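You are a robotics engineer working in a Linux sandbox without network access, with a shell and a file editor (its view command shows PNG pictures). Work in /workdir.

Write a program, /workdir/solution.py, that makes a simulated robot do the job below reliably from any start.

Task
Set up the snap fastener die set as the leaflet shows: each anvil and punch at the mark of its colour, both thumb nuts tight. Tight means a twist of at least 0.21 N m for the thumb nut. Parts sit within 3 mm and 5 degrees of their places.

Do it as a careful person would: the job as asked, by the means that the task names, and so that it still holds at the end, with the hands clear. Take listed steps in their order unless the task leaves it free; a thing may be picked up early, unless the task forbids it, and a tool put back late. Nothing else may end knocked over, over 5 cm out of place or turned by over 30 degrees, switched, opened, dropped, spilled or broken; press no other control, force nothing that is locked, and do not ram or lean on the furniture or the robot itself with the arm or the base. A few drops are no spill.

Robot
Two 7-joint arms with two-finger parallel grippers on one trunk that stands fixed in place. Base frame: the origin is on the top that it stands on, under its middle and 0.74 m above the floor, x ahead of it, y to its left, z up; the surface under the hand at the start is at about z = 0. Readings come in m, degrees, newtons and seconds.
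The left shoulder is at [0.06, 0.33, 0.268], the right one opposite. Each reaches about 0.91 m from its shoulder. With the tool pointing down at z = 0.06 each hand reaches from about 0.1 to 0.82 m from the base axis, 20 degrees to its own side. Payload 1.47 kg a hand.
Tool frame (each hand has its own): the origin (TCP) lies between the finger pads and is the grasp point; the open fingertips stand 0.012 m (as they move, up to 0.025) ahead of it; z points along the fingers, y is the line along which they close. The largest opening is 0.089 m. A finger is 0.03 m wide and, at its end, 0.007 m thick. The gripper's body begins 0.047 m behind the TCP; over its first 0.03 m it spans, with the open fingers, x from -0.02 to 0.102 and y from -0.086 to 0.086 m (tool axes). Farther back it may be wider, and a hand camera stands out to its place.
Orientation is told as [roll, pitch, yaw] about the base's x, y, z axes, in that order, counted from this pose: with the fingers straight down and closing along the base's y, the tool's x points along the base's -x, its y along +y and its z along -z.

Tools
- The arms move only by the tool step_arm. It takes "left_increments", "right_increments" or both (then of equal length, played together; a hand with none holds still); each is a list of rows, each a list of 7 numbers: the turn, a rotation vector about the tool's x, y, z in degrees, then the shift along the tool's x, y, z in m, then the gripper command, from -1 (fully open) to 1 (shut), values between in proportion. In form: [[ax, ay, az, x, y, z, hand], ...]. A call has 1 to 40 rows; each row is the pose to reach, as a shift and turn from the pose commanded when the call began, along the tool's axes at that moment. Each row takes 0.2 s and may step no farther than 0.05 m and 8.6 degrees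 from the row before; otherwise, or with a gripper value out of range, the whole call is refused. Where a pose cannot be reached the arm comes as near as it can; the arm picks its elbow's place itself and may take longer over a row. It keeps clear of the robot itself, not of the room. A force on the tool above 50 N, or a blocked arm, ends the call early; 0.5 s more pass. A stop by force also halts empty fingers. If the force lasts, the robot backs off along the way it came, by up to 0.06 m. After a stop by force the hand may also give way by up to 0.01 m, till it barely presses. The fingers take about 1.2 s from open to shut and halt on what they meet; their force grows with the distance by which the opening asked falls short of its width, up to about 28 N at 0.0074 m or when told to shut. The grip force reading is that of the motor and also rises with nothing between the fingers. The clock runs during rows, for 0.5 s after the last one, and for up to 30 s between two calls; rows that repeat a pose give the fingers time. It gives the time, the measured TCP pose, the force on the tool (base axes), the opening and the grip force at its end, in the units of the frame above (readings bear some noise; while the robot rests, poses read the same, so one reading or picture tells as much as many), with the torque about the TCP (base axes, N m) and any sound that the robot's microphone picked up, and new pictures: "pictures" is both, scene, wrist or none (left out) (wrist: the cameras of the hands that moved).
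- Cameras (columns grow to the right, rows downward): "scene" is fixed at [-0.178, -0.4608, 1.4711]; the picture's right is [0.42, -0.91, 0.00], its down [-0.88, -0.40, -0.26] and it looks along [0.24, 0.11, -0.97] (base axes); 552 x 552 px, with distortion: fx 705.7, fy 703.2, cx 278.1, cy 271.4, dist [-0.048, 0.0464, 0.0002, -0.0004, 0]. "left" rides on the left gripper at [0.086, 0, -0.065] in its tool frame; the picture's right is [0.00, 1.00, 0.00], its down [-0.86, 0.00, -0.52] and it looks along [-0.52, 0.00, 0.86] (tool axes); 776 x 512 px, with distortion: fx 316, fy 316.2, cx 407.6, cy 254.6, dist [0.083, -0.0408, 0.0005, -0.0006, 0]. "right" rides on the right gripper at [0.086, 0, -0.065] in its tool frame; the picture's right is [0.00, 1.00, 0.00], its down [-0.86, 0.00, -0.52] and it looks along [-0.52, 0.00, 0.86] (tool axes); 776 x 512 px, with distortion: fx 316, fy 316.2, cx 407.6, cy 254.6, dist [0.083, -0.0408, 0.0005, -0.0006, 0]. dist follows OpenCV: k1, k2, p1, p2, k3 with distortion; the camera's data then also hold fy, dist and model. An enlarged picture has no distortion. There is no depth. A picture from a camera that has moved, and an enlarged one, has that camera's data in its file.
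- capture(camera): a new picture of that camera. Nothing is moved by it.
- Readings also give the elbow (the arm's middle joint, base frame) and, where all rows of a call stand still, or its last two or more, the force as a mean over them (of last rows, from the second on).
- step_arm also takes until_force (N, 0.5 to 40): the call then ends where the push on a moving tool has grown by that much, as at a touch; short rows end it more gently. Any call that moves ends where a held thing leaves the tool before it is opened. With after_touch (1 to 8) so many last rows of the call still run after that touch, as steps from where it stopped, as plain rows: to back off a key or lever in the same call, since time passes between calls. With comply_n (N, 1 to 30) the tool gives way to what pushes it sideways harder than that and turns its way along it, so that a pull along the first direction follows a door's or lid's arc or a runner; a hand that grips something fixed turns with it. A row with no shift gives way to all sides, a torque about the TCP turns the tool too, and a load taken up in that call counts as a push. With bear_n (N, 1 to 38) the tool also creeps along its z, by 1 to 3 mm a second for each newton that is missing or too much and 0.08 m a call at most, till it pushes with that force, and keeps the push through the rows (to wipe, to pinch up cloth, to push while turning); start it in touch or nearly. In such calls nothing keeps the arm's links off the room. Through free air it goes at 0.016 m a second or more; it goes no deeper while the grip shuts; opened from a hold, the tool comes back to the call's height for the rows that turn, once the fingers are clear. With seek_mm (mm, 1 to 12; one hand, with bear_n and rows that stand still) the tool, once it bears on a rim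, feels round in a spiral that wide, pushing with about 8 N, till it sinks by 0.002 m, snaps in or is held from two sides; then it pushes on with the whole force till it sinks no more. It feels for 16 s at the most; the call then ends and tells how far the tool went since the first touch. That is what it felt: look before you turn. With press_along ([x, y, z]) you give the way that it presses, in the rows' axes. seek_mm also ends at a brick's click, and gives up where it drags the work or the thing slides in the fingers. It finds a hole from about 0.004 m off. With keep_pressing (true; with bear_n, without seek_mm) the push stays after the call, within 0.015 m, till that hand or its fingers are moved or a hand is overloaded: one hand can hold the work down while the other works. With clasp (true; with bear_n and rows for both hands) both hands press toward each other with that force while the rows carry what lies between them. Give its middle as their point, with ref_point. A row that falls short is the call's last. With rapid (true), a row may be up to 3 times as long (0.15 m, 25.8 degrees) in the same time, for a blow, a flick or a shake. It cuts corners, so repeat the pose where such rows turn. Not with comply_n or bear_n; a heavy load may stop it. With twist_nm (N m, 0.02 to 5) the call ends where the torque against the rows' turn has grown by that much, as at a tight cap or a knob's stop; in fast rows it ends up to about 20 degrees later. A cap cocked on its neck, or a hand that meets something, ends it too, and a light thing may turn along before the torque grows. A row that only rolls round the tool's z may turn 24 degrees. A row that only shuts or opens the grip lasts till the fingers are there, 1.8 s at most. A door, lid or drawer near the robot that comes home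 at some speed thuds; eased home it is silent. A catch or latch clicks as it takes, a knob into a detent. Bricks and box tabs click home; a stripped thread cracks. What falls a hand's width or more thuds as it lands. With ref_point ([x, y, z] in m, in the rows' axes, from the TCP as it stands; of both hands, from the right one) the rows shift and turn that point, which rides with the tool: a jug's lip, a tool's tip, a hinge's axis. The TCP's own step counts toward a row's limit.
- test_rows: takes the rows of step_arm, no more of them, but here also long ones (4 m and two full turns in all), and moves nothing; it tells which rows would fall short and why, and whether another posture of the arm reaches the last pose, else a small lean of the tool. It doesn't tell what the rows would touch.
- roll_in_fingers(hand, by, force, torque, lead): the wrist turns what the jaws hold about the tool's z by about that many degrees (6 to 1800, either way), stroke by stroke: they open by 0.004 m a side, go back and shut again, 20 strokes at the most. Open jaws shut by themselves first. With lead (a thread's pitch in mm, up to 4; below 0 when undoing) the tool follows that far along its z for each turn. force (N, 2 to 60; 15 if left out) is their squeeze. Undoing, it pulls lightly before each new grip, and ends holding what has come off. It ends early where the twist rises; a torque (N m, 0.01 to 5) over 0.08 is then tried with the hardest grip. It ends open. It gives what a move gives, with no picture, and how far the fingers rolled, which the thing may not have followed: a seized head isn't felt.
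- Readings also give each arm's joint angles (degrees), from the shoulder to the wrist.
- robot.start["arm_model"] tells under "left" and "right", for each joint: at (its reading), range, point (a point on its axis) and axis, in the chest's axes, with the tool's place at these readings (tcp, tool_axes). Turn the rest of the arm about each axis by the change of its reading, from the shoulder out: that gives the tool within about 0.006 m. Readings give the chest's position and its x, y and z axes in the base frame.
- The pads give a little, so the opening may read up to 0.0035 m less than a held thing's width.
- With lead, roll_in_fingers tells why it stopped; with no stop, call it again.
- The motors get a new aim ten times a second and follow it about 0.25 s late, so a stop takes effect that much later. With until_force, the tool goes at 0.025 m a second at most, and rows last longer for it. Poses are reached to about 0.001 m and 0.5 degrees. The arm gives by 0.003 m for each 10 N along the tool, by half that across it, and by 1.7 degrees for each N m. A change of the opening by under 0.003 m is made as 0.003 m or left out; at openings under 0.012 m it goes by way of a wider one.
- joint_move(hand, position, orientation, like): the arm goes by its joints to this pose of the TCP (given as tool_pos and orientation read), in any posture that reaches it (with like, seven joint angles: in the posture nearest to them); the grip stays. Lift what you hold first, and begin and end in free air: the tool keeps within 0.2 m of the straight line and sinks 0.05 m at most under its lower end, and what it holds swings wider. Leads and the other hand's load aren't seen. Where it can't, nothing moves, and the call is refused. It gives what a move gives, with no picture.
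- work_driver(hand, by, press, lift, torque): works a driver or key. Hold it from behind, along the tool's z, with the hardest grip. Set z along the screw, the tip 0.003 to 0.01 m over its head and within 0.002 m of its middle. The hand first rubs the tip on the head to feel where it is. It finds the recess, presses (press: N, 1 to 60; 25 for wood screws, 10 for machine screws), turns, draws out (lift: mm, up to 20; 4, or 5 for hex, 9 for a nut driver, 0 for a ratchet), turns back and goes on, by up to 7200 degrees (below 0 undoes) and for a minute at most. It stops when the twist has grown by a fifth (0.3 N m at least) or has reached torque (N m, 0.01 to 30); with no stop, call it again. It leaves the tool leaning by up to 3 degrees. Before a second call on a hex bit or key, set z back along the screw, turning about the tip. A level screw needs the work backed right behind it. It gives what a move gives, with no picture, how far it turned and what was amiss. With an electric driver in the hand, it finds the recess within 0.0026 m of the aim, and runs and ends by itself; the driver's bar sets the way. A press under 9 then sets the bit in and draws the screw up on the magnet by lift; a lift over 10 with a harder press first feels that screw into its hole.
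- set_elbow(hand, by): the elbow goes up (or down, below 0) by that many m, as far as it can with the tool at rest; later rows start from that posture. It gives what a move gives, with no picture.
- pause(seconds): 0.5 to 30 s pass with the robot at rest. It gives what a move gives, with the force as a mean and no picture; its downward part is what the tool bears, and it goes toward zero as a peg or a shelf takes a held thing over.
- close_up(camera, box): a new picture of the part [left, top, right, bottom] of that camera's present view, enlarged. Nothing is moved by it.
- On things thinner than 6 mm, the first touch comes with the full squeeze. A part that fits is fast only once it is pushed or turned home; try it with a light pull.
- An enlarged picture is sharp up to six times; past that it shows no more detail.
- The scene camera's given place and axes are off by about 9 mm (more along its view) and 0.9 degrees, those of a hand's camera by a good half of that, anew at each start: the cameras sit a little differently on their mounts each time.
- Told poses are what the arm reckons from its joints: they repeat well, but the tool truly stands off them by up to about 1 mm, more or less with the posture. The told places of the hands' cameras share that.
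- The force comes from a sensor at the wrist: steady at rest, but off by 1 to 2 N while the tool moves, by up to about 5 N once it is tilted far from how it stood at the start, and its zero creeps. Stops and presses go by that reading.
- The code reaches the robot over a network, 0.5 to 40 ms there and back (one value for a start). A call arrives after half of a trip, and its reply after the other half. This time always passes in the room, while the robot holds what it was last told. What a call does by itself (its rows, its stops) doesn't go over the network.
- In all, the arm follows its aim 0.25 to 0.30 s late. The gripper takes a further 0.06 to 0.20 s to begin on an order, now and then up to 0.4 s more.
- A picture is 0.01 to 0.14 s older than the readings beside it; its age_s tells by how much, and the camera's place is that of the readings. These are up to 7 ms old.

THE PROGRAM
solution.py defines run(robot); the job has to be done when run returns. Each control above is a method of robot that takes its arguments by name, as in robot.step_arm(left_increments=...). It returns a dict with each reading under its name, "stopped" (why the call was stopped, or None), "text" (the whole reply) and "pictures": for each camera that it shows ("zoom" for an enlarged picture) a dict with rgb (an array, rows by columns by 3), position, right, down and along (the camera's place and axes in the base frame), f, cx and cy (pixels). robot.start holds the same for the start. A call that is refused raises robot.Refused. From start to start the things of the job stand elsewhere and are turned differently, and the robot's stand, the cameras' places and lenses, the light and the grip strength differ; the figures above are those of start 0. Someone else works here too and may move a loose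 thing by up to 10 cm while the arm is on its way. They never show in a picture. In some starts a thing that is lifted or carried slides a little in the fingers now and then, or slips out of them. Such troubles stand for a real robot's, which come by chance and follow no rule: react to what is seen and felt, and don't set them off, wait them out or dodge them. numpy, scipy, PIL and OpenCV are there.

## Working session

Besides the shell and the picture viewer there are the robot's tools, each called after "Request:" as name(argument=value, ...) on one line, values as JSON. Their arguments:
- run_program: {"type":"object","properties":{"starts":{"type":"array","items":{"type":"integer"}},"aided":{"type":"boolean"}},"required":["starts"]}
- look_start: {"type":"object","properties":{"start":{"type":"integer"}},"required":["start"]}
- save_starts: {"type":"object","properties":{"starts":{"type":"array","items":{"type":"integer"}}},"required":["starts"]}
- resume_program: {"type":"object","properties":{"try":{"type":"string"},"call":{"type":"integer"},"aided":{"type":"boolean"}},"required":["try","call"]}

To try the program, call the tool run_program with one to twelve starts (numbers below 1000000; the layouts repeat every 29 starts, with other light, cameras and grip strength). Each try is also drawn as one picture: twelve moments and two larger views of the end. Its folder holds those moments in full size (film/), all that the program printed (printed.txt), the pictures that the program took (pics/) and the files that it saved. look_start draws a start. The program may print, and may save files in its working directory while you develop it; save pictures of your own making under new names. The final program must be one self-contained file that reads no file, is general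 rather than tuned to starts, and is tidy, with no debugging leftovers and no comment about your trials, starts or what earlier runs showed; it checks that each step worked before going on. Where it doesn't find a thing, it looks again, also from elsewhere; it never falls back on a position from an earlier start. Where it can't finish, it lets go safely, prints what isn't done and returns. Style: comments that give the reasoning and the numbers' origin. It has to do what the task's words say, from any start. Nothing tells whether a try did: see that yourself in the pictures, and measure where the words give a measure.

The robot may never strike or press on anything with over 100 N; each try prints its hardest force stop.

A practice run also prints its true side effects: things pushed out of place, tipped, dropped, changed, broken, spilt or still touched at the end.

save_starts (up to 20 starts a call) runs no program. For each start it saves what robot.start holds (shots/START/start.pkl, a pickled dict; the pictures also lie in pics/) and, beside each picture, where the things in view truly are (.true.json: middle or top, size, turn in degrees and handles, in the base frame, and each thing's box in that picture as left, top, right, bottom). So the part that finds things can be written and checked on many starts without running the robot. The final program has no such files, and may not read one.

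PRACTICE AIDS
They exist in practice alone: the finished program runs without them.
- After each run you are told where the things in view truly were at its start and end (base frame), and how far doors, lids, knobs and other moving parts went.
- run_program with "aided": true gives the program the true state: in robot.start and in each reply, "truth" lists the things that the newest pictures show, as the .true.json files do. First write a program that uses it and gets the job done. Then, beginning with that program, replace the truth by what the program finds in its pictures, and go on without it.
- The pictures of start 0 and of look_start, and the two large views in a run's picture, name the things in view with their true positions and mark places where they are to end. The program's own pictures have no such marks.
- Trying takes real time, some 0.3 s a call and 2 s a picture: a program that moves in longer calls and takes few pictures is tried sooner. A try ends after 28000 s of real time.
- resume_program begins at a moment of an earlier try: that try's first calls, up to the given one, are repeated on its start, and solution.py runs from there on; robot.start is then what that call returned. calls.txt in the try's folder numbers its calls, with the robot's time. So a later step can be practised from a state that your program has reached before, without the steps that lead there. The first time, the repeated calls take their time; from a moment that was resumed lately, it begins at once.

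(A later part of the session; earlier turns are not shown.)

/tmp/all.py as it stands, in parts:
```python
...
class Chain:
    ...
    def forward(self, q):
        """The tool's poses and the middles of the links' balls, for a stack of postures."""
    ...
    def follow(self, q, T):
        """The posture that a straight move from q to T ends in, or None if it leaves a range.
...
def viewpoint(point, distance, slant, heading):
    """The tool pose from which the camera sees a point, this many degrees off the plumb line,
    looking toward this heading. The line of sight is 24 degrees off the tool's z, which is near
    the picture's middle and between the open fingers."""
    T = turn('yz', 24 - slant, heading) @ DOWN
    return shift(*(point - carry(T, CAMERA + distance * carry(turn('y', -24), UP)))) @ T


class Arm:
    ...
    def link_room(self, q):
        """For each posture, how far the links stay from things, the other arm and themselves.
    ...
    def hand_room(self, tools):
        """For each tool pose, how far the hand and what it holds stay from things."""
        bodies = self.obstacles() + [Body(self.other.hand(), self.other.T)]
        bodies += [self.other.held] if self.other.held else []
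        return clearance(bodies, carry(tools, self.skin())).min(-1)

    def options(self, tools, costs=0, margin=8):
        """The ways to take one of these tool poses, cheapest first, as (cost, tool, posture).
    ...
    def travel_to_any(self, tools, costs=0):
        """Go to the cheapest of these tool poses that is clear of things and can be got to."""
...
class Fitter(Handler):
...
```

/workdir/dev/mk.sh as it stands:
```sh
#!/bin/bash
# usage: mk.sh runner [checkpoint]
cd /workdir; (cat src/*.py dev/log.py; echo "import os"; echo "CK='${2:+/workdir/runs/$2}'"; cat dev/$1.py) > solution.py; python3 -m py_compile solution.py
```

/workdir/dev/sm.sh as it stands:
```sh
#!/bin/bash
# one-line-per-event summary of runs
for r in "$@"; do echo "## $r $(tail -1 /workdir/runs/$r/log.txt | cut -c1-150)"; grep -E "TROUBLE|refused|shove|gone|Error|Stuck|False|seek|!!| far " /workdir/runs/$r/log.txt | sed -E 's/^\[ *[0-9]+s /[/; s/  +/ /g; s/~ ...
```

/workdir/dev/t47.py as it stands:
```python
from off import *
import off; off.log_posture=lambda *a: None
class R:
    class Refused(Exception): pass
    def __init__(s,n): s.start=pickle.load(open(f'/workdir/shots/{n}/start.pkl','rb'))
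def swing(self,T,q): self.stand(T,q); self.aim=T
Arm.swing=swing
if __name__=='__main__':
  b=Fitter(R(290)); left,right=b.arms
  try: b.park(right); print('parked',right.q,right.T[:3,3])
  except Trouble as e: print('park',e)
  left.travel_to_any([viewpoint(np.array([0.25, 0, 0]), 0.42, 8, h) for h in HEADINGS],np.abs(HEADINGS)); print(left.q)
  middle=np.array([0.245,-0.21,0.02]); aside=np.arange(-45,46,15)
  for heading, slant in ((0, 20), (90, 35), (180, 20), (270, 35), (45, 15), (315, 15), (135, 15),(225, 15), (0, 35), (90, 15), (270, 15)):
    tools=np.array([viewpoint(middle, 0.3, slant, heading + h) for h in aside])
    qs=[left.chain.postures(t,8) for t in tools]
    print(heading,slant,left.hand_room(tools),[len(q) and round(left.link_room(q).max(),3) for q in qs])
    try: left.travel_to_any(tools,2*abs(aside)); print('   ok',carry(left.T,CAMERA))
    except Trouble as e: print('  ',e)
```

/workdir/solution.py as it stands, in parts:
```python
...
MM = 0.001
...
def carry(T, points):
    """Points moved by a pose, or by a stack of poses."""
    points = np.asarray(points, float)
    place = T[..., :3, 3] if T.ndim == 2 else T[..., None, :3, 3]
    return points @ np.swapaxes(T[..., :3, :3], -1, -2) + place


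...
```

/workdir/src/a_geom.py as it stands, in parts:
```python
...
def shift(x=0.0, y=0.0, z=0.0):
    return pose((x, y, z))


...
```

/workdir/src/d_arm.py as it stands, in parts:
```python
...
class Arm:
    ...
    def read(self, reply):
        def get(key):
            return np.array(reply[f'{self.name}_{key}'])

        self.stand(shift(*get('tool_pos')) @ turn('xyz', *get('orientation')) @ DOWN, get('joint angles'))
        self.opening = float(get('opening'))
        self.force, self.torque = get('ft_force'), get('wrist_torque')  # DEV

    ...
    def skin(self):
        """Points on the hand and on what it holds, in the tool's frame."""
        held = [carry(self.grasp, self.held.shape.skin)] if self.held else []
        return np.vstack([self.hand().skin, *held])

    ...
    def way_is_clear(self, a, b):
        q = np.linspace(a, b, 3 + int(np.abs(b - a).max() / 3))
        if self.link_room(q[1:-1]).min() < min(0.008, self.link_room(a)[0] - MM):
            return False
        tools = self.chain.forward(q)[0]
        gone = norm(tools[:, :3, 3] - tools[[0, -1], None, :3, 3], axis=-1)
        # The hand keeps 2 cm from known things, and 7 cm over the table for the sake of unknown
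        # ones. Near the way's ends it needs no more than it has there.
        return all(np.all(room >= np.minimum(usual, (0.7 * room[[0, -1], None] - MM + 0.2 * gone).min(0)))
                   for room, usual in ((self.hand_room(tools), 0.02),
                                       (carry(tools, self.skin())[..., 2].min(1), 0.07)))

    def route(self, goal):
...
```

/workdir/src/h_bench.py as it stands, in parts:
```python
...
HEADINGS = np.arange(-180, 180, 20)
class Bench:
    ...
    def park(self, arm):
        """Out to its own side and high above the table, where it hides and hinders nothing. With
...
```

```bash
cd /workdir/dev && cat > t49.py <<'E'
from t47 import *
b=Fitter(R(302)); left,right=b.arms
print(left.T[:3,3],left.q,right.T[:3,3],right.q)
print('rooms',left.hand_room(left.T[None]),left.link_room(left.q))
b.park(right); print('parked',right.q,right.T[:3,3])
print('rooms',left.hand_room(left.T[None]),left.link_room(left.q))
try:
    left.travel_to_any([viewpoint(np.array([0.25, 0, 0]), 0.42, 8, h) for h in HEADINGS],np.abs(HEADINGS)); print(left.q)
except Trouble as e: print(e)
tools=np.array([viewpoint(np.array([0.25, 0, 0]), 0.42, 8, h) for h in HEADINGS])
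for c,T,goal in left.options(tools,np.abs(HEADINGS))[:3]:
    q=np.linspace(left.q,goal,30); t=left.chain.forward(q)[0]
    print(goal); print(left.hand_room(t)*1e3); print(left.link_room(q)*1e3)
for by in (0.05,0.12,0.2): print(left.chain.follow(left.q,shift(z=by)@left.T))
E
python3 t49.py; cat ../src/a_geom.py
```

```text
[0.51 0.43 0.29] [-22.4  -3.3  10.2 111.    0.7  72.3 167.6] [0.46 0.01 0.3 ] [  30.5    9.7   10.8   92.8   -1.8   77.7 -138.5]
rooms [-0.01] [0.04]
parked [-30.08 -22.5  -44.53 115.19 -15.74  81.59 -40.  ] [ 0.1  -0.73  0.33]
rooms [-0.01] [0.04]
no clear way for the left arm
[  29.68  -11.35   19.28  110.83   15.6    90.76 -133.  ]
[ -6.06  -5.2   -4.31  -3.39  -2.53  -1.61  -0.58   0.62   2.02   3.64   5.52   7.65  14.9   30.5   49.12  58.69  59.01  61.38  66.18  73.13  77.68  83.81  92.89 104.95 121.58 142.72 158.74 134.99
 115.75 101.23]
[41.8  41.8  41.8  41.8  41.8  41.8  41.8  41.8  41.8  41.8  41.8  41.8  41.8  41.98 42.6  43.22 43.53 43.37 42.83 42.16 41.8  41.8  41.8  41.8  41.8  41.8  41.8  41.8  41.8  40.37]
[  10.29  -18.56   33.15  115.47   24.03   88.49 -121.  ]
[ -6.06  -4.43  -2.83  -1.3    0.32   2.04   3.89   5.9    8.09  10.46  13.01  15.67  20.93  32.78  48.66  67.08  71.83  73.34  76.7   82.22  90.01  93.82 100.65 110.03 121.75 137.35 156.82 148.3
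 122.85 101.19]
[41.8  41.8  41.8  41.8  41.8  41.8  41.8  41.8  41.8  41.8  41.8  41.8  41.8  41.82 42.23 42.87 43.38 43.53 43.25 42.66 42.05 41.8  41.8  41.8  41.8  41.8  36.81 31.5  30.22 41.8 ]
[   0.13  -21.07   40.9   115.13   27.14   90.23 -124.  ]
[ -6.06  -3.81  -1.61   0.5    2.72   5.03   7.45  10.02  12.73  15.59  18.53  21.61  27.28  38.51  53.71  71.6   74.91  76.4   79.7   85.11  92.88  98.73 105.15 113.89 125.05 140.01 158.81 147.79
 122.59 101.19]
[41.8  41.8  41.8  41.8  41.8  41.8  41.8  41.8  41.8  41.8  41.8  41.8  41.8  41.84 42.32 42.97 43.43 43.51 43.16 42.53 41.95 41.8  41.8  41.8  36.26 41.8  36.78 41.8  41.8  40.38]
[-22.46  -3.4   10.14 102.92   0.71  80.45 167.66]
[-22.37  -1.08  10.27  88.77   0.29  92.31 168.02]
[-21.54   6.42  10.94  65.67  -1.18 108.04 169.09]
"""Sets up the snap fastener die set in the leaflet's order, by sight and touch.

1. Each hand camera is calibrated on the bolted shoe, whose coloured marks also tell which die
   goes where. The table is surveyed, and each part's pose is found by fitting the edges of its
   shape to close-ups from two sides.
2. For each part a grip is chosen from which it can be seated. A part that lies the wrong way up
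   is passed to the other hand; one in a narrow place is first set aside or pushed into the open.
3. Over its seat the part is lined up by sight, lowered by feel and let go, and then looked at.
   The thumb nuts are run down till the wrist feels their twist.
4. When a step goes wrong, the hands are freed, the part is searched for, and the step is tried
   again in another way.
"""
import collections
import contextlib
import functools
import itertools

import cv2
import numpy as np
from scipy.optimize import least_squares
from scipy.spatial.transform import Rotation

MM = 0.001


class Trouble(Exception):
    """A step did not work out; the caller looks again and makes another attempt."""


class Stuck(Exception):
    """The job cannot be finished."""


class NoWay(Trouble):
    """No clear way was found, and the arm stands in free air."""


class NoGrip(Trouble):
    """The part cannot be taken, passed on or seated as it lies or as it is held."""


# ---------------------------------------------------------------------------------------------
# Poses are 4 x 4 matrices, in metres.
# ---------------------------------------------------------------------------------------------

def pose(position=(0, 0, 0), axes=np.eye(3)):
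    T = np.eye(4)
    T[:3, :3], T[:3, 3] = axes, position
    return T


def shift(x=0.0, y=0.0, z=0.0):
    return pose((x, y, z))


def turn(axes, *degrees):
    """A turn about fixed axes, in the order named."""
    angles = degrees if len(degrees) > 1 else degrees[0]
    return pose(axes=Rotation.from_euler(axes, angles, degrees=True).as_matrix())


def nudge(v):
    """The pose of six numbers: a rotation vector in radians, then a shift."""
    return pose(v[3:6], cv2.Rodrigues(np.array(v[:3], float))[0])


def difference(A, B):
    """The six numbers that nudge A, along its own axes, to B."""
    D = inv(A) @ B
    return np.r_[Rotation.from_matrix(D[:3, :3]).as_rotvec(), D[:3, 3]]


def carry(T, points):
    """Points moved by a pose, or by a stack of poses."""
    points = np.asarray(points, float)
    place = T[..., :3, 3] if T.ndim == 2 else T[..., None, :3, 3]
    return points @ np.swapaxes(T[..., :3, :3], -1, -2) + place


def unit(v):
    return v / np.maximum(norm(v, axis=-1, keepdims=True), 1e-12)


def angle(a, b):
    return np.degrees(np.arccos(np.clip(np.sum(unit(a) * unit(b), -1), -1, 1)))


def along(axis, position):
    """A pose at this position with its z along this axis and its x level."""
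    z = unit(np.asarray(axis, float))
    x = unit(np.cross(UP, z) + (1e-9, 0, 0))
    return pose(position, np.c_[x, np.cross(z, x), z])


def level(position, way):
    """An upright pose at this position with its y toward this way."""
    return shift(*position) @ turn('z', np.degrees(np.arctan2(-way[0], way[1])))


def batches(items, size):
    items = iter(items)
    while batch := list(itertools.islice(items, size)):
        yield batch


inv, norm = np.linalg.inv, np.linalg.norm
UP = np.array([0.0, 0.0, 1.0])
DOWN = turn('y', 180)           # the tool with its fingers down and all three angles at zero


# ---------------------------------------------------------------------------------------------
# Shapes: upright boxes and cylinders, used alike for seeing and for keeping clear.
# ---------------------------------------------------------------------------------------------

def box(x, y, z):
    """A box from three ranges in mm; a single number is a width about the middle."""
    spans = np.array([(-s / 2, s / 2) if np.isscalar(s) else sorted(s) for s in (x, y, z)]) * MM
    return False, spans.mean(1), (spans[:, 1] - spans[:, 0]) / 2


def rod(diameter, z, x=0, y=0):
    """A cylinder along z, in mm."""
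    return (True,) + box((x - diameter / 2, x + diameter / 2),
                         (y - diameter / 2, y + diameter / 2), z)[1:]


def ring(diameter, z, x=0, y=0):
    """The rim of a bore: a cylinder of no height."""
    return rod(diameter, (z, z), x, y)


def beyond(x, y, z):
    """Signed distance from a box, given how far a point lies beyond its faces along each axis."""
    outside = np.sqrt(np.maximum(x, 0) ** 2 + np.maximum(y, 0) ** 2 + np.maximum(z, 0) ** 2)
    return outside + np.minimum(np.maximum(np.maximum(x, y), z), 0)


class Shape:
    """Solids, lines that only show in a picture (rims of bores, painted marks), and smooth
    solids that stand for something with no edges."""

    def __init__(self, solids, lines=(), smooth=()):
        self.solids, self.edged = [*solids, *smooth], [*solids, *lines]
        self.round, self.mid, self.half = (np.array(column) for column in zip(*self.solids))
        self.low, self.high = (self.mid - self.half).min(0), (self.mid + self.half).max(0)

    def distance(self, points):
        """Signed distance from the shape; beyond 8 cm that of its bounding box is enough."""
        xyz = np.ascontiguousarray(points.reshape(-1, 3).T, np.float32)
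        low, high, mid, half = (np.float32(array.T[..., None])
                                for array in (self.low, self.high, self.mid, self.half))
        result = beyond(*np.maximum(low - xyz, xyz - high))
        near = result < 0.08
        x, y, z = np.abs(xyz[:, None, near] - mid)
        x[self.round], y[self.round] = np.hypot(x[self.round], y[self.round]), 0
        result[near] = beyond(x - half[0], y - half[1], z - half[2]).min(0)
        return result.reshape(points.shape[:-1])

    def hides(self, points, eye):
        """Which points the solids hide from the eye. They shrink by 0.2 mm for it, so that a
        solid does not hide its own outline."""
        half = self.half - 0.2 * MM
        start, way = eye - self.mid, (points - eye)[:, None] + 1e-12
        a, b = (-half - start) / way, (half - start) / way
        enter, leave = np.minimum(a, b).max(-1), np.maximum(a, b).min(-1)
        flat = np.sum(way[..., :2] ** 2, -1)
        closest = -np.sum(start[:, :2] * way[..., :2], -1) / flat
        spread = closest ** 2 - (np.sum(start[:, :2] ** 2, -1) - half[:, 0] ** 2) / flat
        spread = np.where(self.round, np.sign(spread) * np.sqrt(np.abs(spread)), np.inf)
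        enter, leave = np.maximum(enter, closest - spread), np.minimum(leave, closest + spread)
        return np.any((enter < leave) & (enter < 1) & (leave > 0), -1)

    def outline(self, eye, pitch):
        """Points about a pitch apart on all edges that could show from the eye, and the
        edges' directions there."""
        points, ways = [], []

        def line(a, b):
            count = int(min(norm(b - a) / pitch, 24) + 0.5)
            points.append(a + np.outer((np.arange(count) + 0.5) / max(count, 1), b - a))
            ways.append(np.tile(unit(b - a), (count, 1)))

        for is_round, mid, half in self.edged:
            if is_round:
                count = int(np.clip(2 * np.pi * half[0] / pitch, 10, 60))
                phi = np.linspace(0, 2 * np.pi, count, endpoint=False)
                out = np.c_[np.cos(phi), np.sin(phi), 0 * phi]
                for z in {-half[2], half[2]}:
                    points.append(mid + half[0] * out + z * UP)
                    ways.append(np.cross(UP, out))
                x, y = (eye - mid)[:2]
                for side in (-1, 1):
                    phi = np.arctan2(y, x) + side * np.arccos(min(half[0] / np.hypot(x, y), 1))
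                    flank = mid + half[0] * np.array([np.cos(phi), np.sin(phi), 0])
                    line(flank - half[2] * UP, flank + half[2] * UP)
            else:
                corners = set(itertools.product(*[(-h, h) for h in half]))
                for a, b in itertools.combinations(np.array(sorted(corners)), 2):
                    if np.count_nonzero(a - b) == 1:
                        line(mid + a, mid + b)
        return np.vstack(points), np.vstack(ways)

    def skin(self):
        """Points on the surface, for distance checks; closer together on slim solids."""
        points = []
        for is_round, mid, half in self.solids:
            pitch = np.clip(half.min(), 4.5 * MM, 12 * MM)
            ticks = [np.linspace(-1, 1, int(np.ceil(2 * h / pitch)) + 1) for h in half]
            grid = np.stack(np.meshgrid(*ticks), -1).reshape(-1, 3)
            grid = grid[np.abs(grid).max(1) == 1]
            if is_round:
                grid[:, :2] = unit(grid[:, :2]) * np.abs(grid[:, :2]).max(1, keepdims=True)
            points.append(mid + grid * half)
        return np.vstack(points)


class Body:
    """A shape at a pose."""

    def __init__(self, shape, T):
        self.shape, self.T = shape, T

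    def distance(self, points):
        return self.shape.distance(carry(inv(self.T), points))

    def hides(self, points, eye):
        back = inv(self.T)
        return self.shape.hides(carry(back, points), carry(back, eye))


class Balls:
    """An arm's links, as far as they hide things."""

    def __init__(self, middles, radii):
        self.middles, self.radii = middles, radii

    def hides(self, points, eye):
        ways, middles = points - eye, self.middles - eye
        share = np.clip(ways @ middles.T / np.sum(ways ** 2, 1, keepdims=True), 0, 1)
        return np.any(norm(share[..., None] * ways[:, None] - middles, axis=-1) < self.radii, 1)


def cuboid(middle, half):
    """The corners of a box that is square to the base."""
    return middle + np.array(list(itertools.product((-1, 1), repeat=3))) * half


def clearance(bodies, points):
    """Each point's distance from the nearest body or from the table, whose top is z = 0."""
    return functools.reduce(np.minimum, (body.distance(points) for body in bodies), points[..., 2])
```

View /workdir/runs/034_start301/film.png

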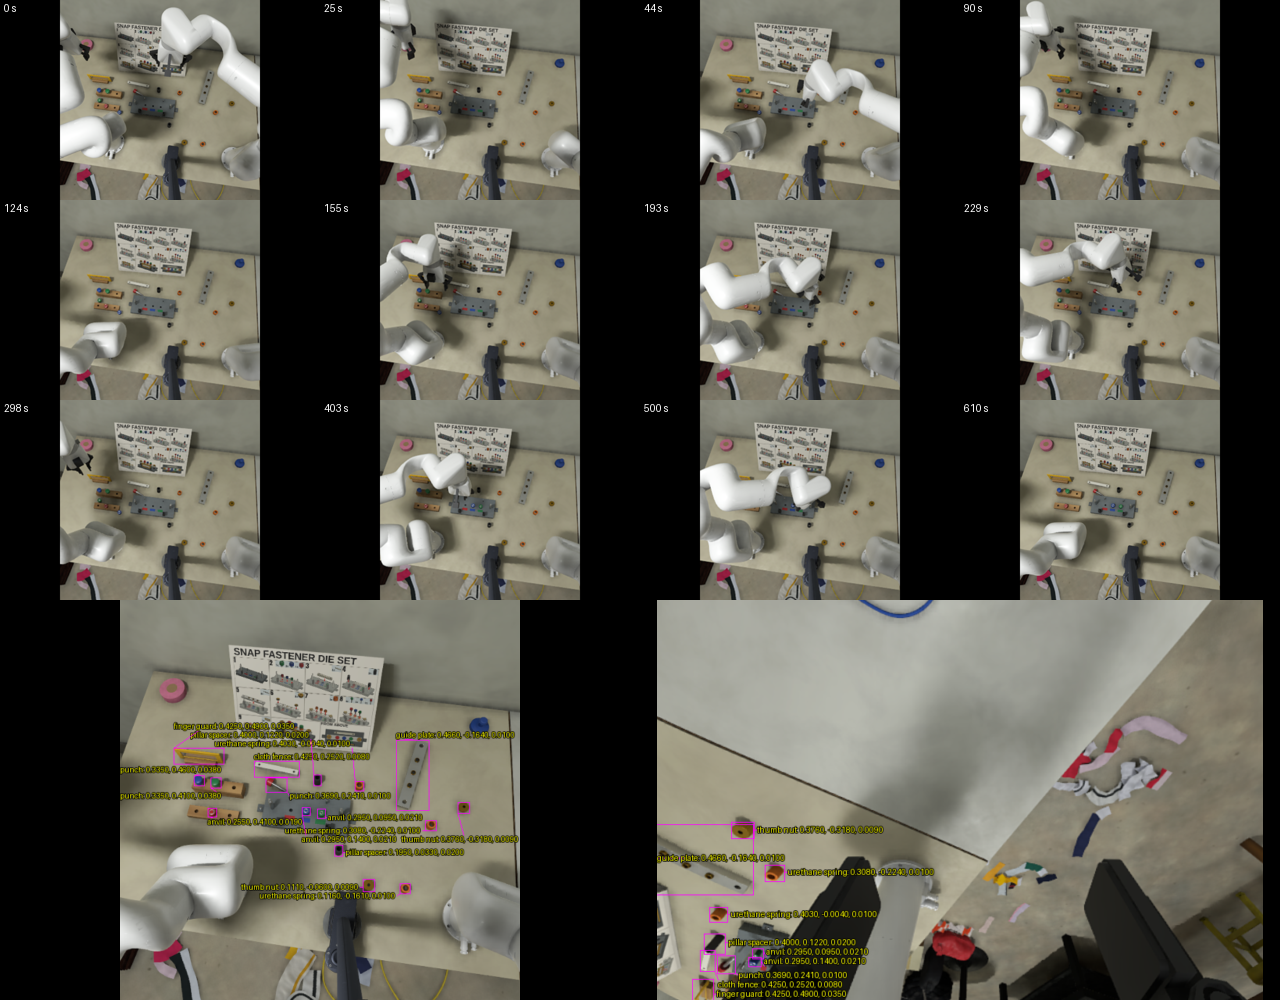

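```bash
cd /workdir && cat src/i_grip.py; ls runs/034_start301/pics | wc -l; ls runs/034_start301/pics | tail -5
```

```text
# ---------------------------------------------------------------------------------------------
# Choosing grips. Costs are on one scale with the arm's degrees of joint travel: 100 is a real
# drawback. Every choice is checked against the hand's shape and the things around.
# ---------------------------------------------------------------------------------------------

APPROACH = 0.06                 # the last stretch to a grip runs this far along the fingers
GAPS = (7 * MM, 3.5 * MM)       # room between each pad and the part: usual, and in a narrow place
TIP_ROOM = 0.7 * MM             # between the fingertips and the table
HANDOVER_COST, ASIDE_COST = 260, 520

# tool: the tool's pose in the part's frame. slant: degrees off coming straight down on its top.
Grip = collections.namedtuple('Grip', 'cost tool width slant')


def back(tools, by=APPROACH):
    return tools @ shift(z=-by)


def lean(tools):
    """Degrees by which the fingers are off pointing straight down."""
    return angle(tools[..., :3, 2], -UP)


def pinches(kind):
    """The pairs of faces that the pads can press on, as (frame midway between them, extent along
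    the frame's z, width, slants to try). A fallen bar can also be taken by its top and bottom."""
    slants = range(-170, 181, 10) if kind.is_round else range(-30, 31, 10)
    upside_down = range(150, 211, 10) if kind is PLATE else []
    for low, high, width in kind.zones:
        frame = pose((low + high) / 2 * UP, [[0, 1, 0], [1, 0, 0], [0, 0, -1]])
        yield frame, high - low, width, [*slants, *upside_down]
    if kind in (FENCE, GUARD):
        half_width, _, height = kind.shape.high
        yield pose(height / 2 * UP, [[0, 0, 1], [1, 0, 0], [0, 1, 0]]), 2 * half_width, height, slants


@functools.cache
def grips(kind):
    """All sound ways to pinch a part across its length, cheapest first."""
    found = []
    for frame, extent, width, slants in pinches(kind):
        # Where the pads can touch: along a line on a round part, all over the side of a bar.
        xs = [0] if kind.is_round else np.arange(-0.06, 0.061, 0.004)
        patch = np.array([(x, 0, z) for x in xs for z in np.arange(-extent / 2, extent / 2 + 1e-6, 0.5 * MM)])
        tip, hand = fingertip(width), hand_shape(round(width / MM))
        wider = carry(inv(frame), kind.shape.skin)
        wider = wider[np.abs(wider[:, 1]) > width / 2 + MM]
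        asides = np.arange(-28, 29, 4) if kind.is_round else np.arange(-40, 41, 10)
        offsets = np.array([shift(aside * MM, 0, depth * MM - tip)
                            for aside in asides for depth in np.arange(-6, 25, 1.5)])
        for slant in slants:
            for tool in turn('y', slant) @ offsets:
                # A pad is 30 mm wide; what lies within 2.5 mm of its edges does not count, except
                # on a thing so thin that only the very tips can reach it.
                touch = carry(inv(tool), patch)
                on = ((np.abs(touch[:, 0]) < 0.0125) & (touch[:, 2] > -0.01)
                      & (touch[:, 2] < tip - (2.5 if extent > 7 * MM else 0.5) * MM))
                length = np.ptp(patch[on, 2]) if on.any() else 0
                if length < min(4 * MM, extent / 2):
                    continue
                # The hand has to pass the part's wider portions on its way in.
                way_in = inv([tool, back(tool, 0.012), back(tool, 0.03)])
                if len(wider) and hand.distance(carry(way_in, wider)).min() < 1.2 * MM:
                    continue
                middle, tool = touch[on].mean(0), frame @ tool
                lever = norm(carry(tool, middle) - kind.middle) * (1 if kind.is_round else 2)
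                cost = (12 * max(min(extent - 3 * MM, 0.012) - length, 0) + 4 * abs(middle[0])
                        + 8 * max(middle[2] + 6 * MM - tip, 0) + 1.5 * (tip - middle[2]) + lever) / MM
                # Held by its shank, a part should have its head on the camera's side.
                if kind.is_round and width < kind.zones[0, 2] and carry(inv(tool), kind.middle)[0] < 0:
                    cost += 50
                found.append(Grip(cost, tool, width, round(lean(tool))))
    return sorted(found, key=lambda grip: grip.cost)


def hand_gap(tools, opening, bodies):
    """For each tool pose, how far the hand stays from the bodies and the table. The fingertips
    and a few other points are tried first, since they rule out most of what does not fit."""
    skin = hand_shape(round(opening / MM)).skin
    gaps = np.ones(len(tools))
    for points in (skin[skin[:, 2] > skin[:, 2].max() - MM][::2], skin[::19], skin):
        if (left := gaps > 0).any():
            gaps[left] = clearance(bodies, carry(tools[left], points)).min(-1)
    return gaps


def crowding(gaps):
    """Poses are known to about a millimetre: less room than that is none, 5 mm is plenty."""
    return np.where(gaps < 1.2 * MM, np.inf, 7 * (np.maximum(5 * MM - gaps, 0) / MM) ** 2)


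def near(bodies, point, reach=0.22):
    return [body for body in bodies if body.distance(point[None]) < reach]


def settings(arm, kind, grip, seat, bodies):
    """The ways for an arm to let a part go at its seat from this grip, as (cost, tool, drop).
    Once it is well on its way in, it may slide down the rest by itself."""
    tools, found = seat @ kind.twins @ grip.tool, []
    tools, bodies = tools[(lean(tools) < 63) & (arm.chain.strain(tools) < np.inf)], near(bodies, seat[:3, 3])
    for drop in np.array([0, 0.15, 0.3, 0.45]) * kind.entry:
        raised = shift(z=drop) @ tools
        gaps = hand_gap(raised, grip.width + 2 * GAPS[1], bodies)
        costs = crowding(gaps + 0.7 * MM) + 150 * drop / kind.entry + 2.5 * lean(tools)
        costs += arm.chain.strain(tools)
        found += [(cost, tool, drop) for cost, tool in zip(costs, tools) if cost < np.inf]
        tools = tools[gaps < 3 * MM]
    return sorted(found, key=lambda setting: setting[0])


def takeovers(kind, giver, spare=0.5 * MM):
    """The grips from straight above its top in which the other hand, open and shut, has this much
    to spare beside the giving one. They are tried from the deepest on, till one has plenty."""
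    high = shift(z=1)                                   # away from the table
    holder = [Body(hand_shape(round((giver.width + 2 * gap) / MM)), high @ giver.tool)
              for gap in (0, GAPS[1])]
    twins, found = kind.twins[::2 if kind.is_round else 1], []
    for grip in grips(kind):
        if grip.slant == 0 and grip.width == kind.zones[0, 2] and not (kind.is_round and grip.tool[1, 3]):
            tools = twins @ grip.tool
            gaps = np.minimum(hand_gap(high @ tools, grip.width + 2 * GAPS[0], holder[:1]),
                              hand_gap(high @ tools, grip.width, holder))
            extras = crowding(gaps - spare)
            found += [grip._replace(cost=grip.cost + extra, tool=tool)
                      for extra, tool in zip(extras, tools) if extra < np.inf]
            if extras.min() < 10:
                break
    return sorted(found, key=lambda taker: taker.cost)


def end_grips(part):
    """Upright grips on the two ends of a round part that lies close along a wall. They may be
    up to 18 degrees askew, which is well within the pads' friction."""
    ends = carry(part.T, [0 * UP, part.shape.high[2] * UP])
    width = norm(ends[1] - ends[0])
    if part.kind.is_round and abs(part.T[2, 2]) < 0.3:
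        height = max(ends[:, 2].min() - 6 * MM, 1.6 * MM) + fingertip(width)
        for skew, half, aside in itertools.product(range(-18, 19, 6), (0, 180), range(-12, 13, 3)):
            tool = (level((*ends.mean(0)[:2], height), ends[1] - ends[0]) @ turn('z', skew + half)
                    @ DOWN @ shift(aside * MM))
            if np.abs(carry(inv(tool), ends)[:, 0]).max() < 0.0135:
                yield Grip(80 + 4 * abs(skew) + 4 * abs(aside), inv(part.T) @ tool, width, 90)


def pickings(arm, part, seat, bodies):
    """Ways for an arm to take a part up, as (cost, grip, gap, what follows): it goes to its seat
    directly, or by way of the other hand, or it is first set aside in the open. They come in
    lists of about equal cost, the cheapest first."""
    kind, around = part.kind, near(bodies, part.middle)
    choice = grips(kind) + list(end_grips(part))
    tools = part.T @ kind.twins[:, None] @ np.array([grip.tool for grip in choice])
    costs, widths, slants = (np.array([getattr(grip, field) for grip in choice])
                             for field in ('cost', 'width', 'slant'))
    sideways = np.arange(len(choice)) < len(grips(kind))
    # The pads should stand upright, so that both reach equally far down the part.
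    costs = costs + 2 * lean(tools) + 200 * np.abs(tools[..., 2, 1])
    costs += np.maximum(arm.chain.strain(tools), arm.chain.strain(back(tools)))
    lowest = tools[..., 2, 3] + fingertip(widths) * tools[..., 2, 2] - 0.016 * np.abs(tools[..., 2, 0])
    # On a thing that lies flat a fit's error can use up the tips' room; the grasp restores it.
    possible = (lean(tools) < 47) & (lowest > min(TIP_ROOM, part.middle[2] - 3 * MM)) & (costs < np.inf)
    possible[1:, ~sideways] = False
    routes = {'aside': (ASIDE_COST, lean(tools) < 25)}
    if seat is not None:
        routes.update(direct=(2.5 * slants, sideways & (slants <= 60)), handover=(HANDOVER_COST, sideways))
    rated = []
    for route, (extra, suits) in routes.items():
        at = np.nonzero(possible & suits)
        rated += zip((costs + extra)[at], *at, itertools.repeat(route))
    rated.sort()

    def seating(hand, grip):
        return min((cost for cost, _, _ in settings(hand, kind, grip, seat, bodies)), default=np.inf)

    @functools.cache
    def onward(number, route):
        grip = choice[number]
        if route == 'direct':
            return seating(arm, grip) - 2.5 * grip.slant
        if route == 'handover':
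            takers = takeovers(kind, grip, 2 * MM)
            return takers[0].cost + seating(arm.other, takers[0]) if takers else np.inf
        return 0

    # The table is known better than any thing, so the fingertips may come 3 mm closer to it.
    lift, waiting, settled = shift(z=3 * MM), [], set()
    around = [Body(body.shape, lift @ body.T) for body in around]

    def bearing(twin, number, route):
        """Grips that differ only by a shift are alike for the arm; one good one of them will do."""
        return np.round(tools[twin, number, :3, :3], 2).tobytes(), widths[number], route

    untried = (item for item in rated if bearing(*item[1:]) not in settled)
    for batch in itertools.chain(batches(untried, 100), [[]]):
        for width in {widths[number] for _, _, number, _ in batch}:
            some = [item for item in batch if widths[item[2]] == width]
            at = lift @ np.array([tools[twin, number] for _, twin, number, _ in some])
            extras = np.array([crowding(hand_gap(at, width + 2 * gap, around)) + extra
                               for gap, extra in zip(GAPS, (0, 45))])
            for (cost, twin, number, route), extra, gap in zip(some, extras.min(0), extras.argmin(0)):
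                key = bearing(twin, number, route)
                if extra < np.inf and onward(number, route) < np.inf and key not in settled:
                    grip = choice[number]._replace(tool=kind.twins[twin] @ choice[number].tool)
                    waiting.append((cost + extra + onward(number, route), grip, GAPS[gap], route, key))
        waiting.sort(key=lambda item: item[0])
        while waiting and (not batch or waiting[0][0] + 30 <= batch[-1][0]):
            alike = {}
            for *way, key in waiting:
                if way[0] < waiting[0][0] + 70 and len(alike) < 24:
                    alike.setdefault(key, way)
            settled.update(alike)
            waiting = [item for item in waiting if item[-1] not in settled]
            yield list(alike.values())


def shoves(group, bodies):
    """Ways to push parts that no grip fits out into the open with the shut fingers, as (cost,
    tool at the start, tool at the end). Parts slide along a wall that they graze. Short of
    x = 0.27 m the arms' own bases get in a wide-open hand's way."""
    points, hand = np.vstack([part.points for part in group]) + 2 * MM * UP, hand_shape(0)
    bodies = near(bodies, group[0].middle, 0.35)
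    leans = [np.eye(4), *(turn(axis, degrees) for axis in 'xy' for degrees in (-20, 20))]
    for heading in range(0, 360, 15):
        moves = np.arange(0, 0.13, 3 * MM)[:, None] * turn('z', heading)[:3, 0]
        room = np.min([body.distance(points + moves[:, None]).min(1) for body in bodies], 0)
        grazed = min(room[0], 0) - np.minimum.accumulate(np.minimum(room, 0))
        costs = (9000 * np.maximum(0.035 - room, 0) + 500 * norm(moves, axis=1) + 25000 * grazed
                 + 2000 * np.maximum(0.27 - points[:, 0].mean() - moves[:, 0], 0)
                 + np.where(grazed < 6 * MM, 0, np.inf))
        far = 7 + np.argmin(costs[7:])                                          # 2 cm at the least
        for tilt, yaw, aside in itertools.product(leans, range(0, 360, 90), (0, -8 * MM, 8 * MM)):
            tool = shift(*points.mean(0)) @ turn('z', heading) @ shift(y=aside) @ tilt @ turn('z', yaw) @ DOWN
            tool = shift(z=points[:, 2].min() - carry(tool, hand.skin)[:, 2].min()) @ tool
            behind = costs[far] < np.inf and np.argmax(
                Body(hand, tool).distance(points[::3] + moves[:, None]).min(1) > 4 * MM)
            if behind:
                path = np.array([pose(move - moves[behind]) @ tool for move in moves[:far + 2]])
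                extra = crowding(hand_gap(np.r_[[back(path[0])], path[::3]], 0, bodies)).max()
                if extra < np.inf:
                    extra += 2 * lean(tool) + 4000 * abs(aside) + 30 * (yaw % 180 == 0)     # best broadside
                    yield costs[far] + extra, path[0], path[-1]
176
254_zoom.png
256_zoom.json
256_zoom.png
258_zoom.json
258_zoom.png
```

```bash
cd /workdir && cat dev/ed.py && python3 - <<'E'
p='src/d_arm.py'
s=open(p).read()
a='''        return all(np.all(room >= np.minimum(usual, (0.7 * room[[0, -1], None] - MM + 0.2 * gone).min(0)))
                   for room, usual in ((self.hand_room(tools), 0.02),
                                       (carry(tools, self.skin())[..., 2].min(1), 0.07)))
'''
b='''        for room, usual in ((self.hand_room(tools), 0.02), (carry(tools, self.skin())[..., 2].min(1), 0.07)):
            ends = room[[0, -1], None]
            if np.any(room < np.minimum(usual, (ends - 0.3 * np.abs(ends) - MM + 0.2 * gone).min(0))):
                return False
        return True
'''
assert a in s
open(p,'w').write(s.replace(a,b))
E
cp solution.py dev/final_v3.py; dev/mk.sh run_work; df -h /workdir | tail -1
```

```text
def sub(f,a,b):
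    f='/workdir/src/'+[x for x in __import__('os').listdir('/workdir/src') if x.startswith(f)][0] if len(f)==1 else f
    s=open(f).read(); assert s.count(a)==1,(f,a[:60],s.count(a)); open(f,'w').write(s.replace(a,b))
def between(f,a,b,new):
    f='/workdir/src/'+[x for x in __import__('os').listdir('/workdir/src') if x.startswith(f)][0]
    s=open(f).read(); assert s.count(a)==1,(f,a,s.count(a)); i=s.index(a); j=s.index(b,i+1) if b else len(s); open(f,'w').write(s[:i]+new+s[j:])
/dev/vda        252G  2.6G   79G   4% /
```

Request:
run_program(starts=[301,298,319,302])

```text
start 301: the program ran to its end; ended at 1468 s after 624 calls; force stops 1, the hardest at 50 N; side effects: none; picture: runs/036_start301/film.png
truly, at the start (base frame, m): anvil middle [0.255, 0.41, 0.019], turned -90.0 degrees; punch middle [0.369, 0.241, 0.01], turned 159.0 degrees; urethane spring middle [0.308, -0.224, 0.01], turned -111.0 degrees; anvil middle [0.23, 0.326, 0.013], turned 163.0 degrees; punch middle [0.335, 0.46, 0.038], turned -90.0 degrees; urethane spring middle [0.116, -0.161, 0.01], turned -72.0 degrees; anvil middle [0.287, 0.459, 0.013], turned -138.0 degrees; punch middle [0.335, 0.41, 0.038], turned -90.0 degrees; urethane spring middle [0.403, -0.004, 0.01], turned -10.0 degrees; cloth fence middle [0.425, 0.252, 0.008], turned -95.0 degrees; guide plate middle [0.466, -0.164, 0.01], turned -12.0 degrees; pillar spacer middle [0.195, 0.033, 0.02], turned -37.0 degrees; pillar spacer middle [0.4, 0.122, 0.02], turned -162.0 degrees; finger guard middle [0.425, 0.49, 0.035], turned -90.0 degrees; thumb nut middle [0.111, -0.06, 0.009], turned -154.0 degrees; thumb nut middle [0.376, -0.318, 0.009], turned 6.0 degrees
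truly, at the end (base frame, m): 
The white cloth fence: it has slipped out.
The red punch: the fingers did not get all the way to it.
The white guide plate: it has slipped out.
The orange urethane spring: the left arm was stopped: stopped (left hand): the force on the tool passed its limit at 50 N (the readings are from after the stop); the commanded pose is now the measured one.
due []

start 298: the program ran to its end; ended at 1278 s after 542 calls; force stops 0; side effects: none; picture: runs/036_start298/film.png
truly, at the start (base frame, m): anvil middle [0.069, 0.164, 0.013], turned -89.0 degrees; punch middle [0.311, 0.106, 0.01], turned -45.0 degrees; urethane spring middle [0.144, -0.129, 0.01], turned -20.0 degrees; anvil middle [0.085, 0.049, 0.013], turned 87.0 degrees; punch middle [0.311, 0.253, 0.032], turned -26.0 degrees; urethane spring middle [0.203, -0.381, 0.01], turned 150.0 degrees; anvil middle [0.222, 0.299, 0.013], turned 31.0 degrees; punch middle [0.24, 0.22, 0.01], turned 3.0 degrees; urethane spring middle [0.242, -0.434, 0.01], turned 64.0 degrees; cloth fence middle [0.365, -0.078, 0.008], turned -69.0 degrees; guide plate middle [0.376, -0.314, 0.01], turned -90.0 degrees; pillar spacer middle [0.271, -0.288, 0.02], turned -2.0 degrees; pillar spacer middle [0.428, -0.199, 0.02], turned 71.0 degrees; finger guard middle [0.375, 0.29, 0.035], turned -90.0 degrees; thumb nut middle [0.318, -0.345, 0.009], turned 20.0 degrees; thumb nut middle [0.401, -0.506, 0.009], turned -148.0 degrees
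truly, at the end (base frame, m): anvil middle [0.245, -0.015, 0.021], turned 163.0 degrees; punch middle [0.245, -0.015, 0.078], turned 128.0 degrees; urethane spring middle [0.245, -0.104, 0.084], turned -19.0 degrees; anvil middle [0.245, -0.06, 0.021], turned 101.0 degrees; punch middle [0.245, -0.06, 0.078], turned -10.0 degrees; urethane spring middle [0.245, -0.06, 0.084], turned 149.0 degrees; anvil middle [0.245, -0.105, 0.021], turned 46.0 degrees; punch middle [0.246, -0.104, 0.078], turned -51.0 degrees; urethane spring middle [0.245, -0.014, 0.084], turned 95.0 degrees; cloth fence middle [0.281, -0.06, 0.028], turned -90.0 degrees; guide plate middle [0.245, -0.059, 0.07], turned -90.0 degrees; pillar spacer middle [0.245, -0.16, 0.04], turned 43.0 degrees; pillar spacer middle [0.245, 0.04, 0.04], turned 116.0 degrees; finger guard middle [0.201, -0.061, 0.06], turned 90.0 degrees; thumb nut middle [0.245, -0.16, 0.083], turned 59.0 degrees; thumb nut middle [0.245, 0.04, 0.083], turned -53.0 degrees
due []

start 319: the program ran to its end; ended at 44 s after 9 calls; force stops 0; side effects: none; picture: runs/036_start319/film.png
truly, at the start (base frame, m): anvil middle [0.205, 0.06, 0.019], turned -90.0 degrees; punch middle [0.308, -0.072, 0.034], turned 10.0 degrees; urethane spring middle [0.401, -0.296, 0.01], turned 118.0 degrees; anvil middle [0.117, -0.024, 0.013], turned -116.0 degrees; punch middle [0.322, 0.072, 0.01], turned -178.0 degrees; urethane spring middle [0.266, -0.62, 0.01], turned -147.0 degrees; anvil middle [0.115, 0.118, 0.013], turned 78.0 degrees; punch middle [0.285, 0.06, 0.038], turned -90.0 degrees; urethane spring middle [0.263, -0.418, 0.01], turned 123.0 degrees; cloth fence middle [0.377, -0.018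, 0.008], turned -91.0 degrees; guide plate middle [0.402, -0.546, 0.01], turned -121.0 degrees; pillar spacer middle [0.377, -0.342, 0.02], turned 172.0 degrees; pillar spacer middle [0.082, -0.502, 0.02], turned -11.0 degrees; finger guard middle [0.375, 0.14, 0.035], turned -90.0 degrees; thumb nut middle [0.261, -0.479, 0.009], turned -33.0 degrees; thumb nut middle [0.141, -0.536, 0.009], turned 103.0 degrees
truly, at the end (base frame, m): anvil middle [0.205, 0.06, 0.019], turned -90.0 degrees; punch middle [0.308, -0.072, 0.034], turned 10.0 degrees; urethane spring middle [0.401, -0.296, 0.01], turned 118.0 degrees; anvil middle [0.117, -0.024, 0.013], turned -116.0 degrees; punch middle [0.322, 0.072, 0.01], turned -178.0 degrees; urethane spring middle [0.266, -0.62, 0.01], turned -147.0 degrees; anvil middle [0.115, 0.118, 0.013], turned 78.0 degrees; punch middle [0.285, 0.06, 0.038], turned -90.0 degrees; urethane spring middle [0.263, -0.418, 0.01], turned 123.0 degrees; cloth fence middle [0.377, -0.018, 0.008], turned -91.0 degrees; guide plate middle [0.402, -0.546, 0.01], turned -121.0 degrees; pillar spacer middle [0.377, -0.342, 0.02], turned 172.0 degrees; pillar spacer middle [0.082, -0.502, 0.02], turned -11.0 degrees; finger guard middle [0.375, 0.14, 0.035], turned -90.0 degrees; thumb nut middle [0.261, -0.479, 0.009], turned -33.0 degrees; thumb nut middle [0.141, -0.536, 0.009], turned 103.0 degrees
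due [('anvil', 0), ('anvil', 1), ('anvil', 2), ('cloth fence', 0), ('pillar spacer', 0), ('pillar spacer', 1), ('guide plate', 0), ('thumb nut', 0), ('thumb nut', 1), ('urethane spring', 0), ('urethane spring', 1), ('urethane spring', 2), ('punch', 0), ('punch', 1), ('punch', 2), ('finger guard', 0)]

start 302: the program ran to its end; ended at 1563 s after 669 calls; force stops 0; side effects: none; picture: runs/036_start302/film.png
truly, at the start (base frame, m): anvil middle [0.255, 0.31, 0.019], turned -90.0 degrees; punch middle [0.314, 0.221, 0.01], turned -102.0 degrees; urethane spring middle [0.516, -0.27, 0.01], turned 30.0 degrees; anvil middle [0.092, 0.171, 0.013], turned -146.0 degrees; punch middle [0.293, 0.357, 0.01], turned -7.0 degrees; urethane spring middle [0.184, -0.144, 0.01], turned -132.0 degrees; anvil middle [0.224, 0.375, 0.013], turned 141.0 degrees; punch middle [0.381, 0.293, 0.01], turned 30.0 degrees; urethane spring middle [0.106, -0.219, 0.01], turned -95.0 degrees; cloth fence middle [0.446, 0.168, 0.008], turned 108.0 degrees; guide plate middle [0.403, -0.149, 0.01], turned -94.0 degrees; pillar spacer middle [0.16, -0.002, 0.02], turned -94.0 degrees; pillar spacer middle [0.349, -0.15, 0.02], turned -84.0 degrees; finger guard middle [0.425, 0.39, 0.035], turned -90.0 degrees; thumb nut middle [0.118, -0.138, 0.009], turned 132.0 degrees; thumb nut middle [0.292, -0.214, 0.009], turned 150.0 degrees
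truly, at the end (base frame, m): anvil middle [0.295, 0.085, 0.021], turned -135.0 degrees; punch middle [0.295, 0.086, 0.078], turned -113.0 degrees; urethane spring middle [0.296, 0.086, 0.084], turned 87.0 degrees; anvil middle [0.295, 0.04, 0.021], turned -70.0 degrees; punch middle [0.295, 0.041, 0.078], turned -2.0 degrees; urethane spring middle [0.295, -0.005, 0.084], turned -105.0 degrees; anvil middle [0.295, -0.005, 0.021], turned 140.0 degrees; punch middle [0.295, -0.005, 0.078], turned -69.0 degrees; urethane spring middle [0.295, 0.04, 0.084], turned 155.0 degrees; cloth fence middle [0.331, 0.04, 0.028], turned 90.0 degrees; guide plate middle [0.295, 0.041, 0.07], turned -90.0 degrees; pillar spacer middle [0.295, -0.06, 0.04], turned -109.0 degrees; pillar spacer middle [0.296, 0.14, 0.04], turned -43.0 degrees; finger guard middle [0.251, 0.04, 0.06], turned -90.0 degrees; thumb nut middle [0.295, -0.06, 0.083], turned 172.0 degrees; thumb nut middle [0.295, 0.14, 0.083], turned -171.0 degrees
The black pillar spacer: the fingers missed it.
due []
```

```bash
cd /workdir; cut -c1-300 runs/036_start319/log.txt | head -50; cut -c1-300 runs/036_start319/replies.txt; cat runs/036_start319/calls.txt; N=30 W=220 dev/sm.sh 036_start301 036_start298 036_start302
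```

```text
[  84s c6 #2] Traceback (most recent call last):
  File "solution.py", line 2262, in run
    else: b.survey()
          ~~~~~~~~^^
  File "solution.py", line 1306, in survey
    views = self.calibrate(left) + self.overviews(self.survey_places()[:3])
            ~~~~~~~~~~~~~~^^^^^^
  File "solution.py", line 1293, in calibrate
    raise Trouble(f'the {arm.name} camera could not be calibrated')
<run_path>.Trouble: the left camera could not be calibrated

[  84s c6 #2] == checkpoint 6 failed
[ 110s c9 #2] END [('anvil', 0), ('anvil', 1), ('anvil', 2), ('cloth fence', 0), ('pillar spacer', 0), ('pillar spacer', 1), ('guide plate', 0), ('thumb nut', 0), ('thumb nut', 1), ('urethane spring', 0), ('urethane spring', 1), ('urethane spring', 2), ('punch', 0), ('punch', 1), ('punch', 2), ('fin
1 right joint_move  [[0.0998, -0.7301, 0.3298], [0.0, 0.2, 0.0], [-0.04, 0.0, 0.0], 0.0888] None []
2 left joint_move  [[0.2559, -0.0001, 0.3299], [-0.1, 0.0, 0.0], [-0.02, -0.01, -0.01], 0.0888] None []
3 left capture {'camera': 'left'} [None, None, None, None] None ['taken']
4 left joint_move  [[0.4973, 0.0469, 0.3511], [0.6, 0.0, -0.3], [0.0, 0.07, 0.02], 0.0888] None []
5 left joint_move  [[0.2275, -0.2091, 0.227], [0.2, 0.0, 0.2], [0.0, 0.04, 0.0], 0.0888] None []
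6 left close_up  [None, None, None, None] None []
7 left joint_move  [[0.476, -0.023, 0.5184], [0.4, 0.3, 0.5], [-0.03, 0.09, -0.01], 0.0888] None []
8 left joint_move  [[0.4445, 0.3095, 0.7699], [0.1, 0.2, 0.5], [0.0, 0.08, 0.02], 0.0888] None []
9 left joint_move  [[0.1002, 0.731, 0.3297], [0.4, -0.1, -0.3], [0.02, 0.06, 0.0], 0.0888] None []
1 3.1 s joint_move
2 4.4 s joint_move
3 4.5 s capture
4 6.8 s joint_move
5 8.9 s joint_move
6 8.9 s close_up
7 40.3 s joint_move
8 41.6 s joint_move
9 44.0 s joint_move
## 036_start301 [1845s c624 #147] END []
[c193 #62] TROUBLE white cloth fence it has slipped out 
[c215 #70] TROUBLE red punch the fingers did not get all the way to it 
[c318 #89] TROUBLE white guide plate it has slipped out 
[c451 #114] seek: height -1.6 off [-1.95 1.6 ] force [-0.3 -0.1 1.4] [ 0.03 -0.06 0.03]
[c467 #116] TROUBLE orange urethane spring the left arm was stopped: stopped (left hand): the force on the tool passed its limit at 50 N (the readings are from after the stop); the commanded pose is now the measured one 
[c530 #127] seek: height -1.5 off [-2.14 -0.17] force [-0.7 0.2 1. ] [-0.03 -0.09 0.03]
## 036_start298 [1517s c542 #128] END []
[c129 #52] far 0.73 [-0.26 -0.49 -0. -1.4 -0.12 0.19]
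[c149 #56] far 0.81 [-0.02 -0.14 -0.02 -0.95 0.25 0.65]
[c406 #102] seek: height -0.9 off [-1.97 1.55] force [ 0.2 -0.5 1.4] [ 0. 0.01 -0.04]
[c460 #112] far 0.78 [-0.02 2.21 0.02 1.53 0.41 -1.99]
[c502 #119] far 0.59 [ 0.34 -0.38 0. 1.22 -0.06 -0.14]
[c505 #120] far 0.62 [ 0.09 -1.51 -0. 1.62 -0.18 0.04]
## 036_start302 [2017s c669 #143] END []
[c161 #56] far 0.78 [ 0.29 -0.29 0. -1.26 0.25 0.33]
[c187 #59] far 0.63 [-0.04 -0.06 0. -0.99 -0.13 1.04]
[c249 #71] TROUBLE black pillar spacer the fingers missed it 
[c308 #85] seek: height -4.0 off [0.29 0.04] force [-7. -2.7 7.2] [-0.14 0.01 0.66]
[c354 #94] seek: height 0.3 off [-0.49 -0.16] force [-0.4 0. 0.3] [ 0.04 0.03 -0.03]
[c432 #106] far 0.89 [-0.16 -2.54 0. -2.34 -0.2 0.04]
[c435 #106] seek: height -0.7 off [-3.49 3.05] force [-0.6 -1. 1.5] [ 0.03 -0.15 -0.1 ]
[c485 #114] seek: height -0.6 off [-0.07 1.6 ] force [-0.4 0.3 0.3] [0.02 0.11 0.04]
[c554 #124] seek: height -0.7 off [0.56 1.91] force [-0.9 0.3 0.6] [-0.05 0.11 0.05]
[c602 #131] far 0.79 [ 0.47 0.72 0.27 -1.81 0.56 5.1 ]
[c605 #132] far 0.7 [-0.23 -9.55 0.35 0.03 -0.16 1.72]
[c622 #132] seek: height 5.4 off [ 0.52 -3.78] force [-0.6 -0.2 -0.1] [-0.06 0.04 0. ]
```

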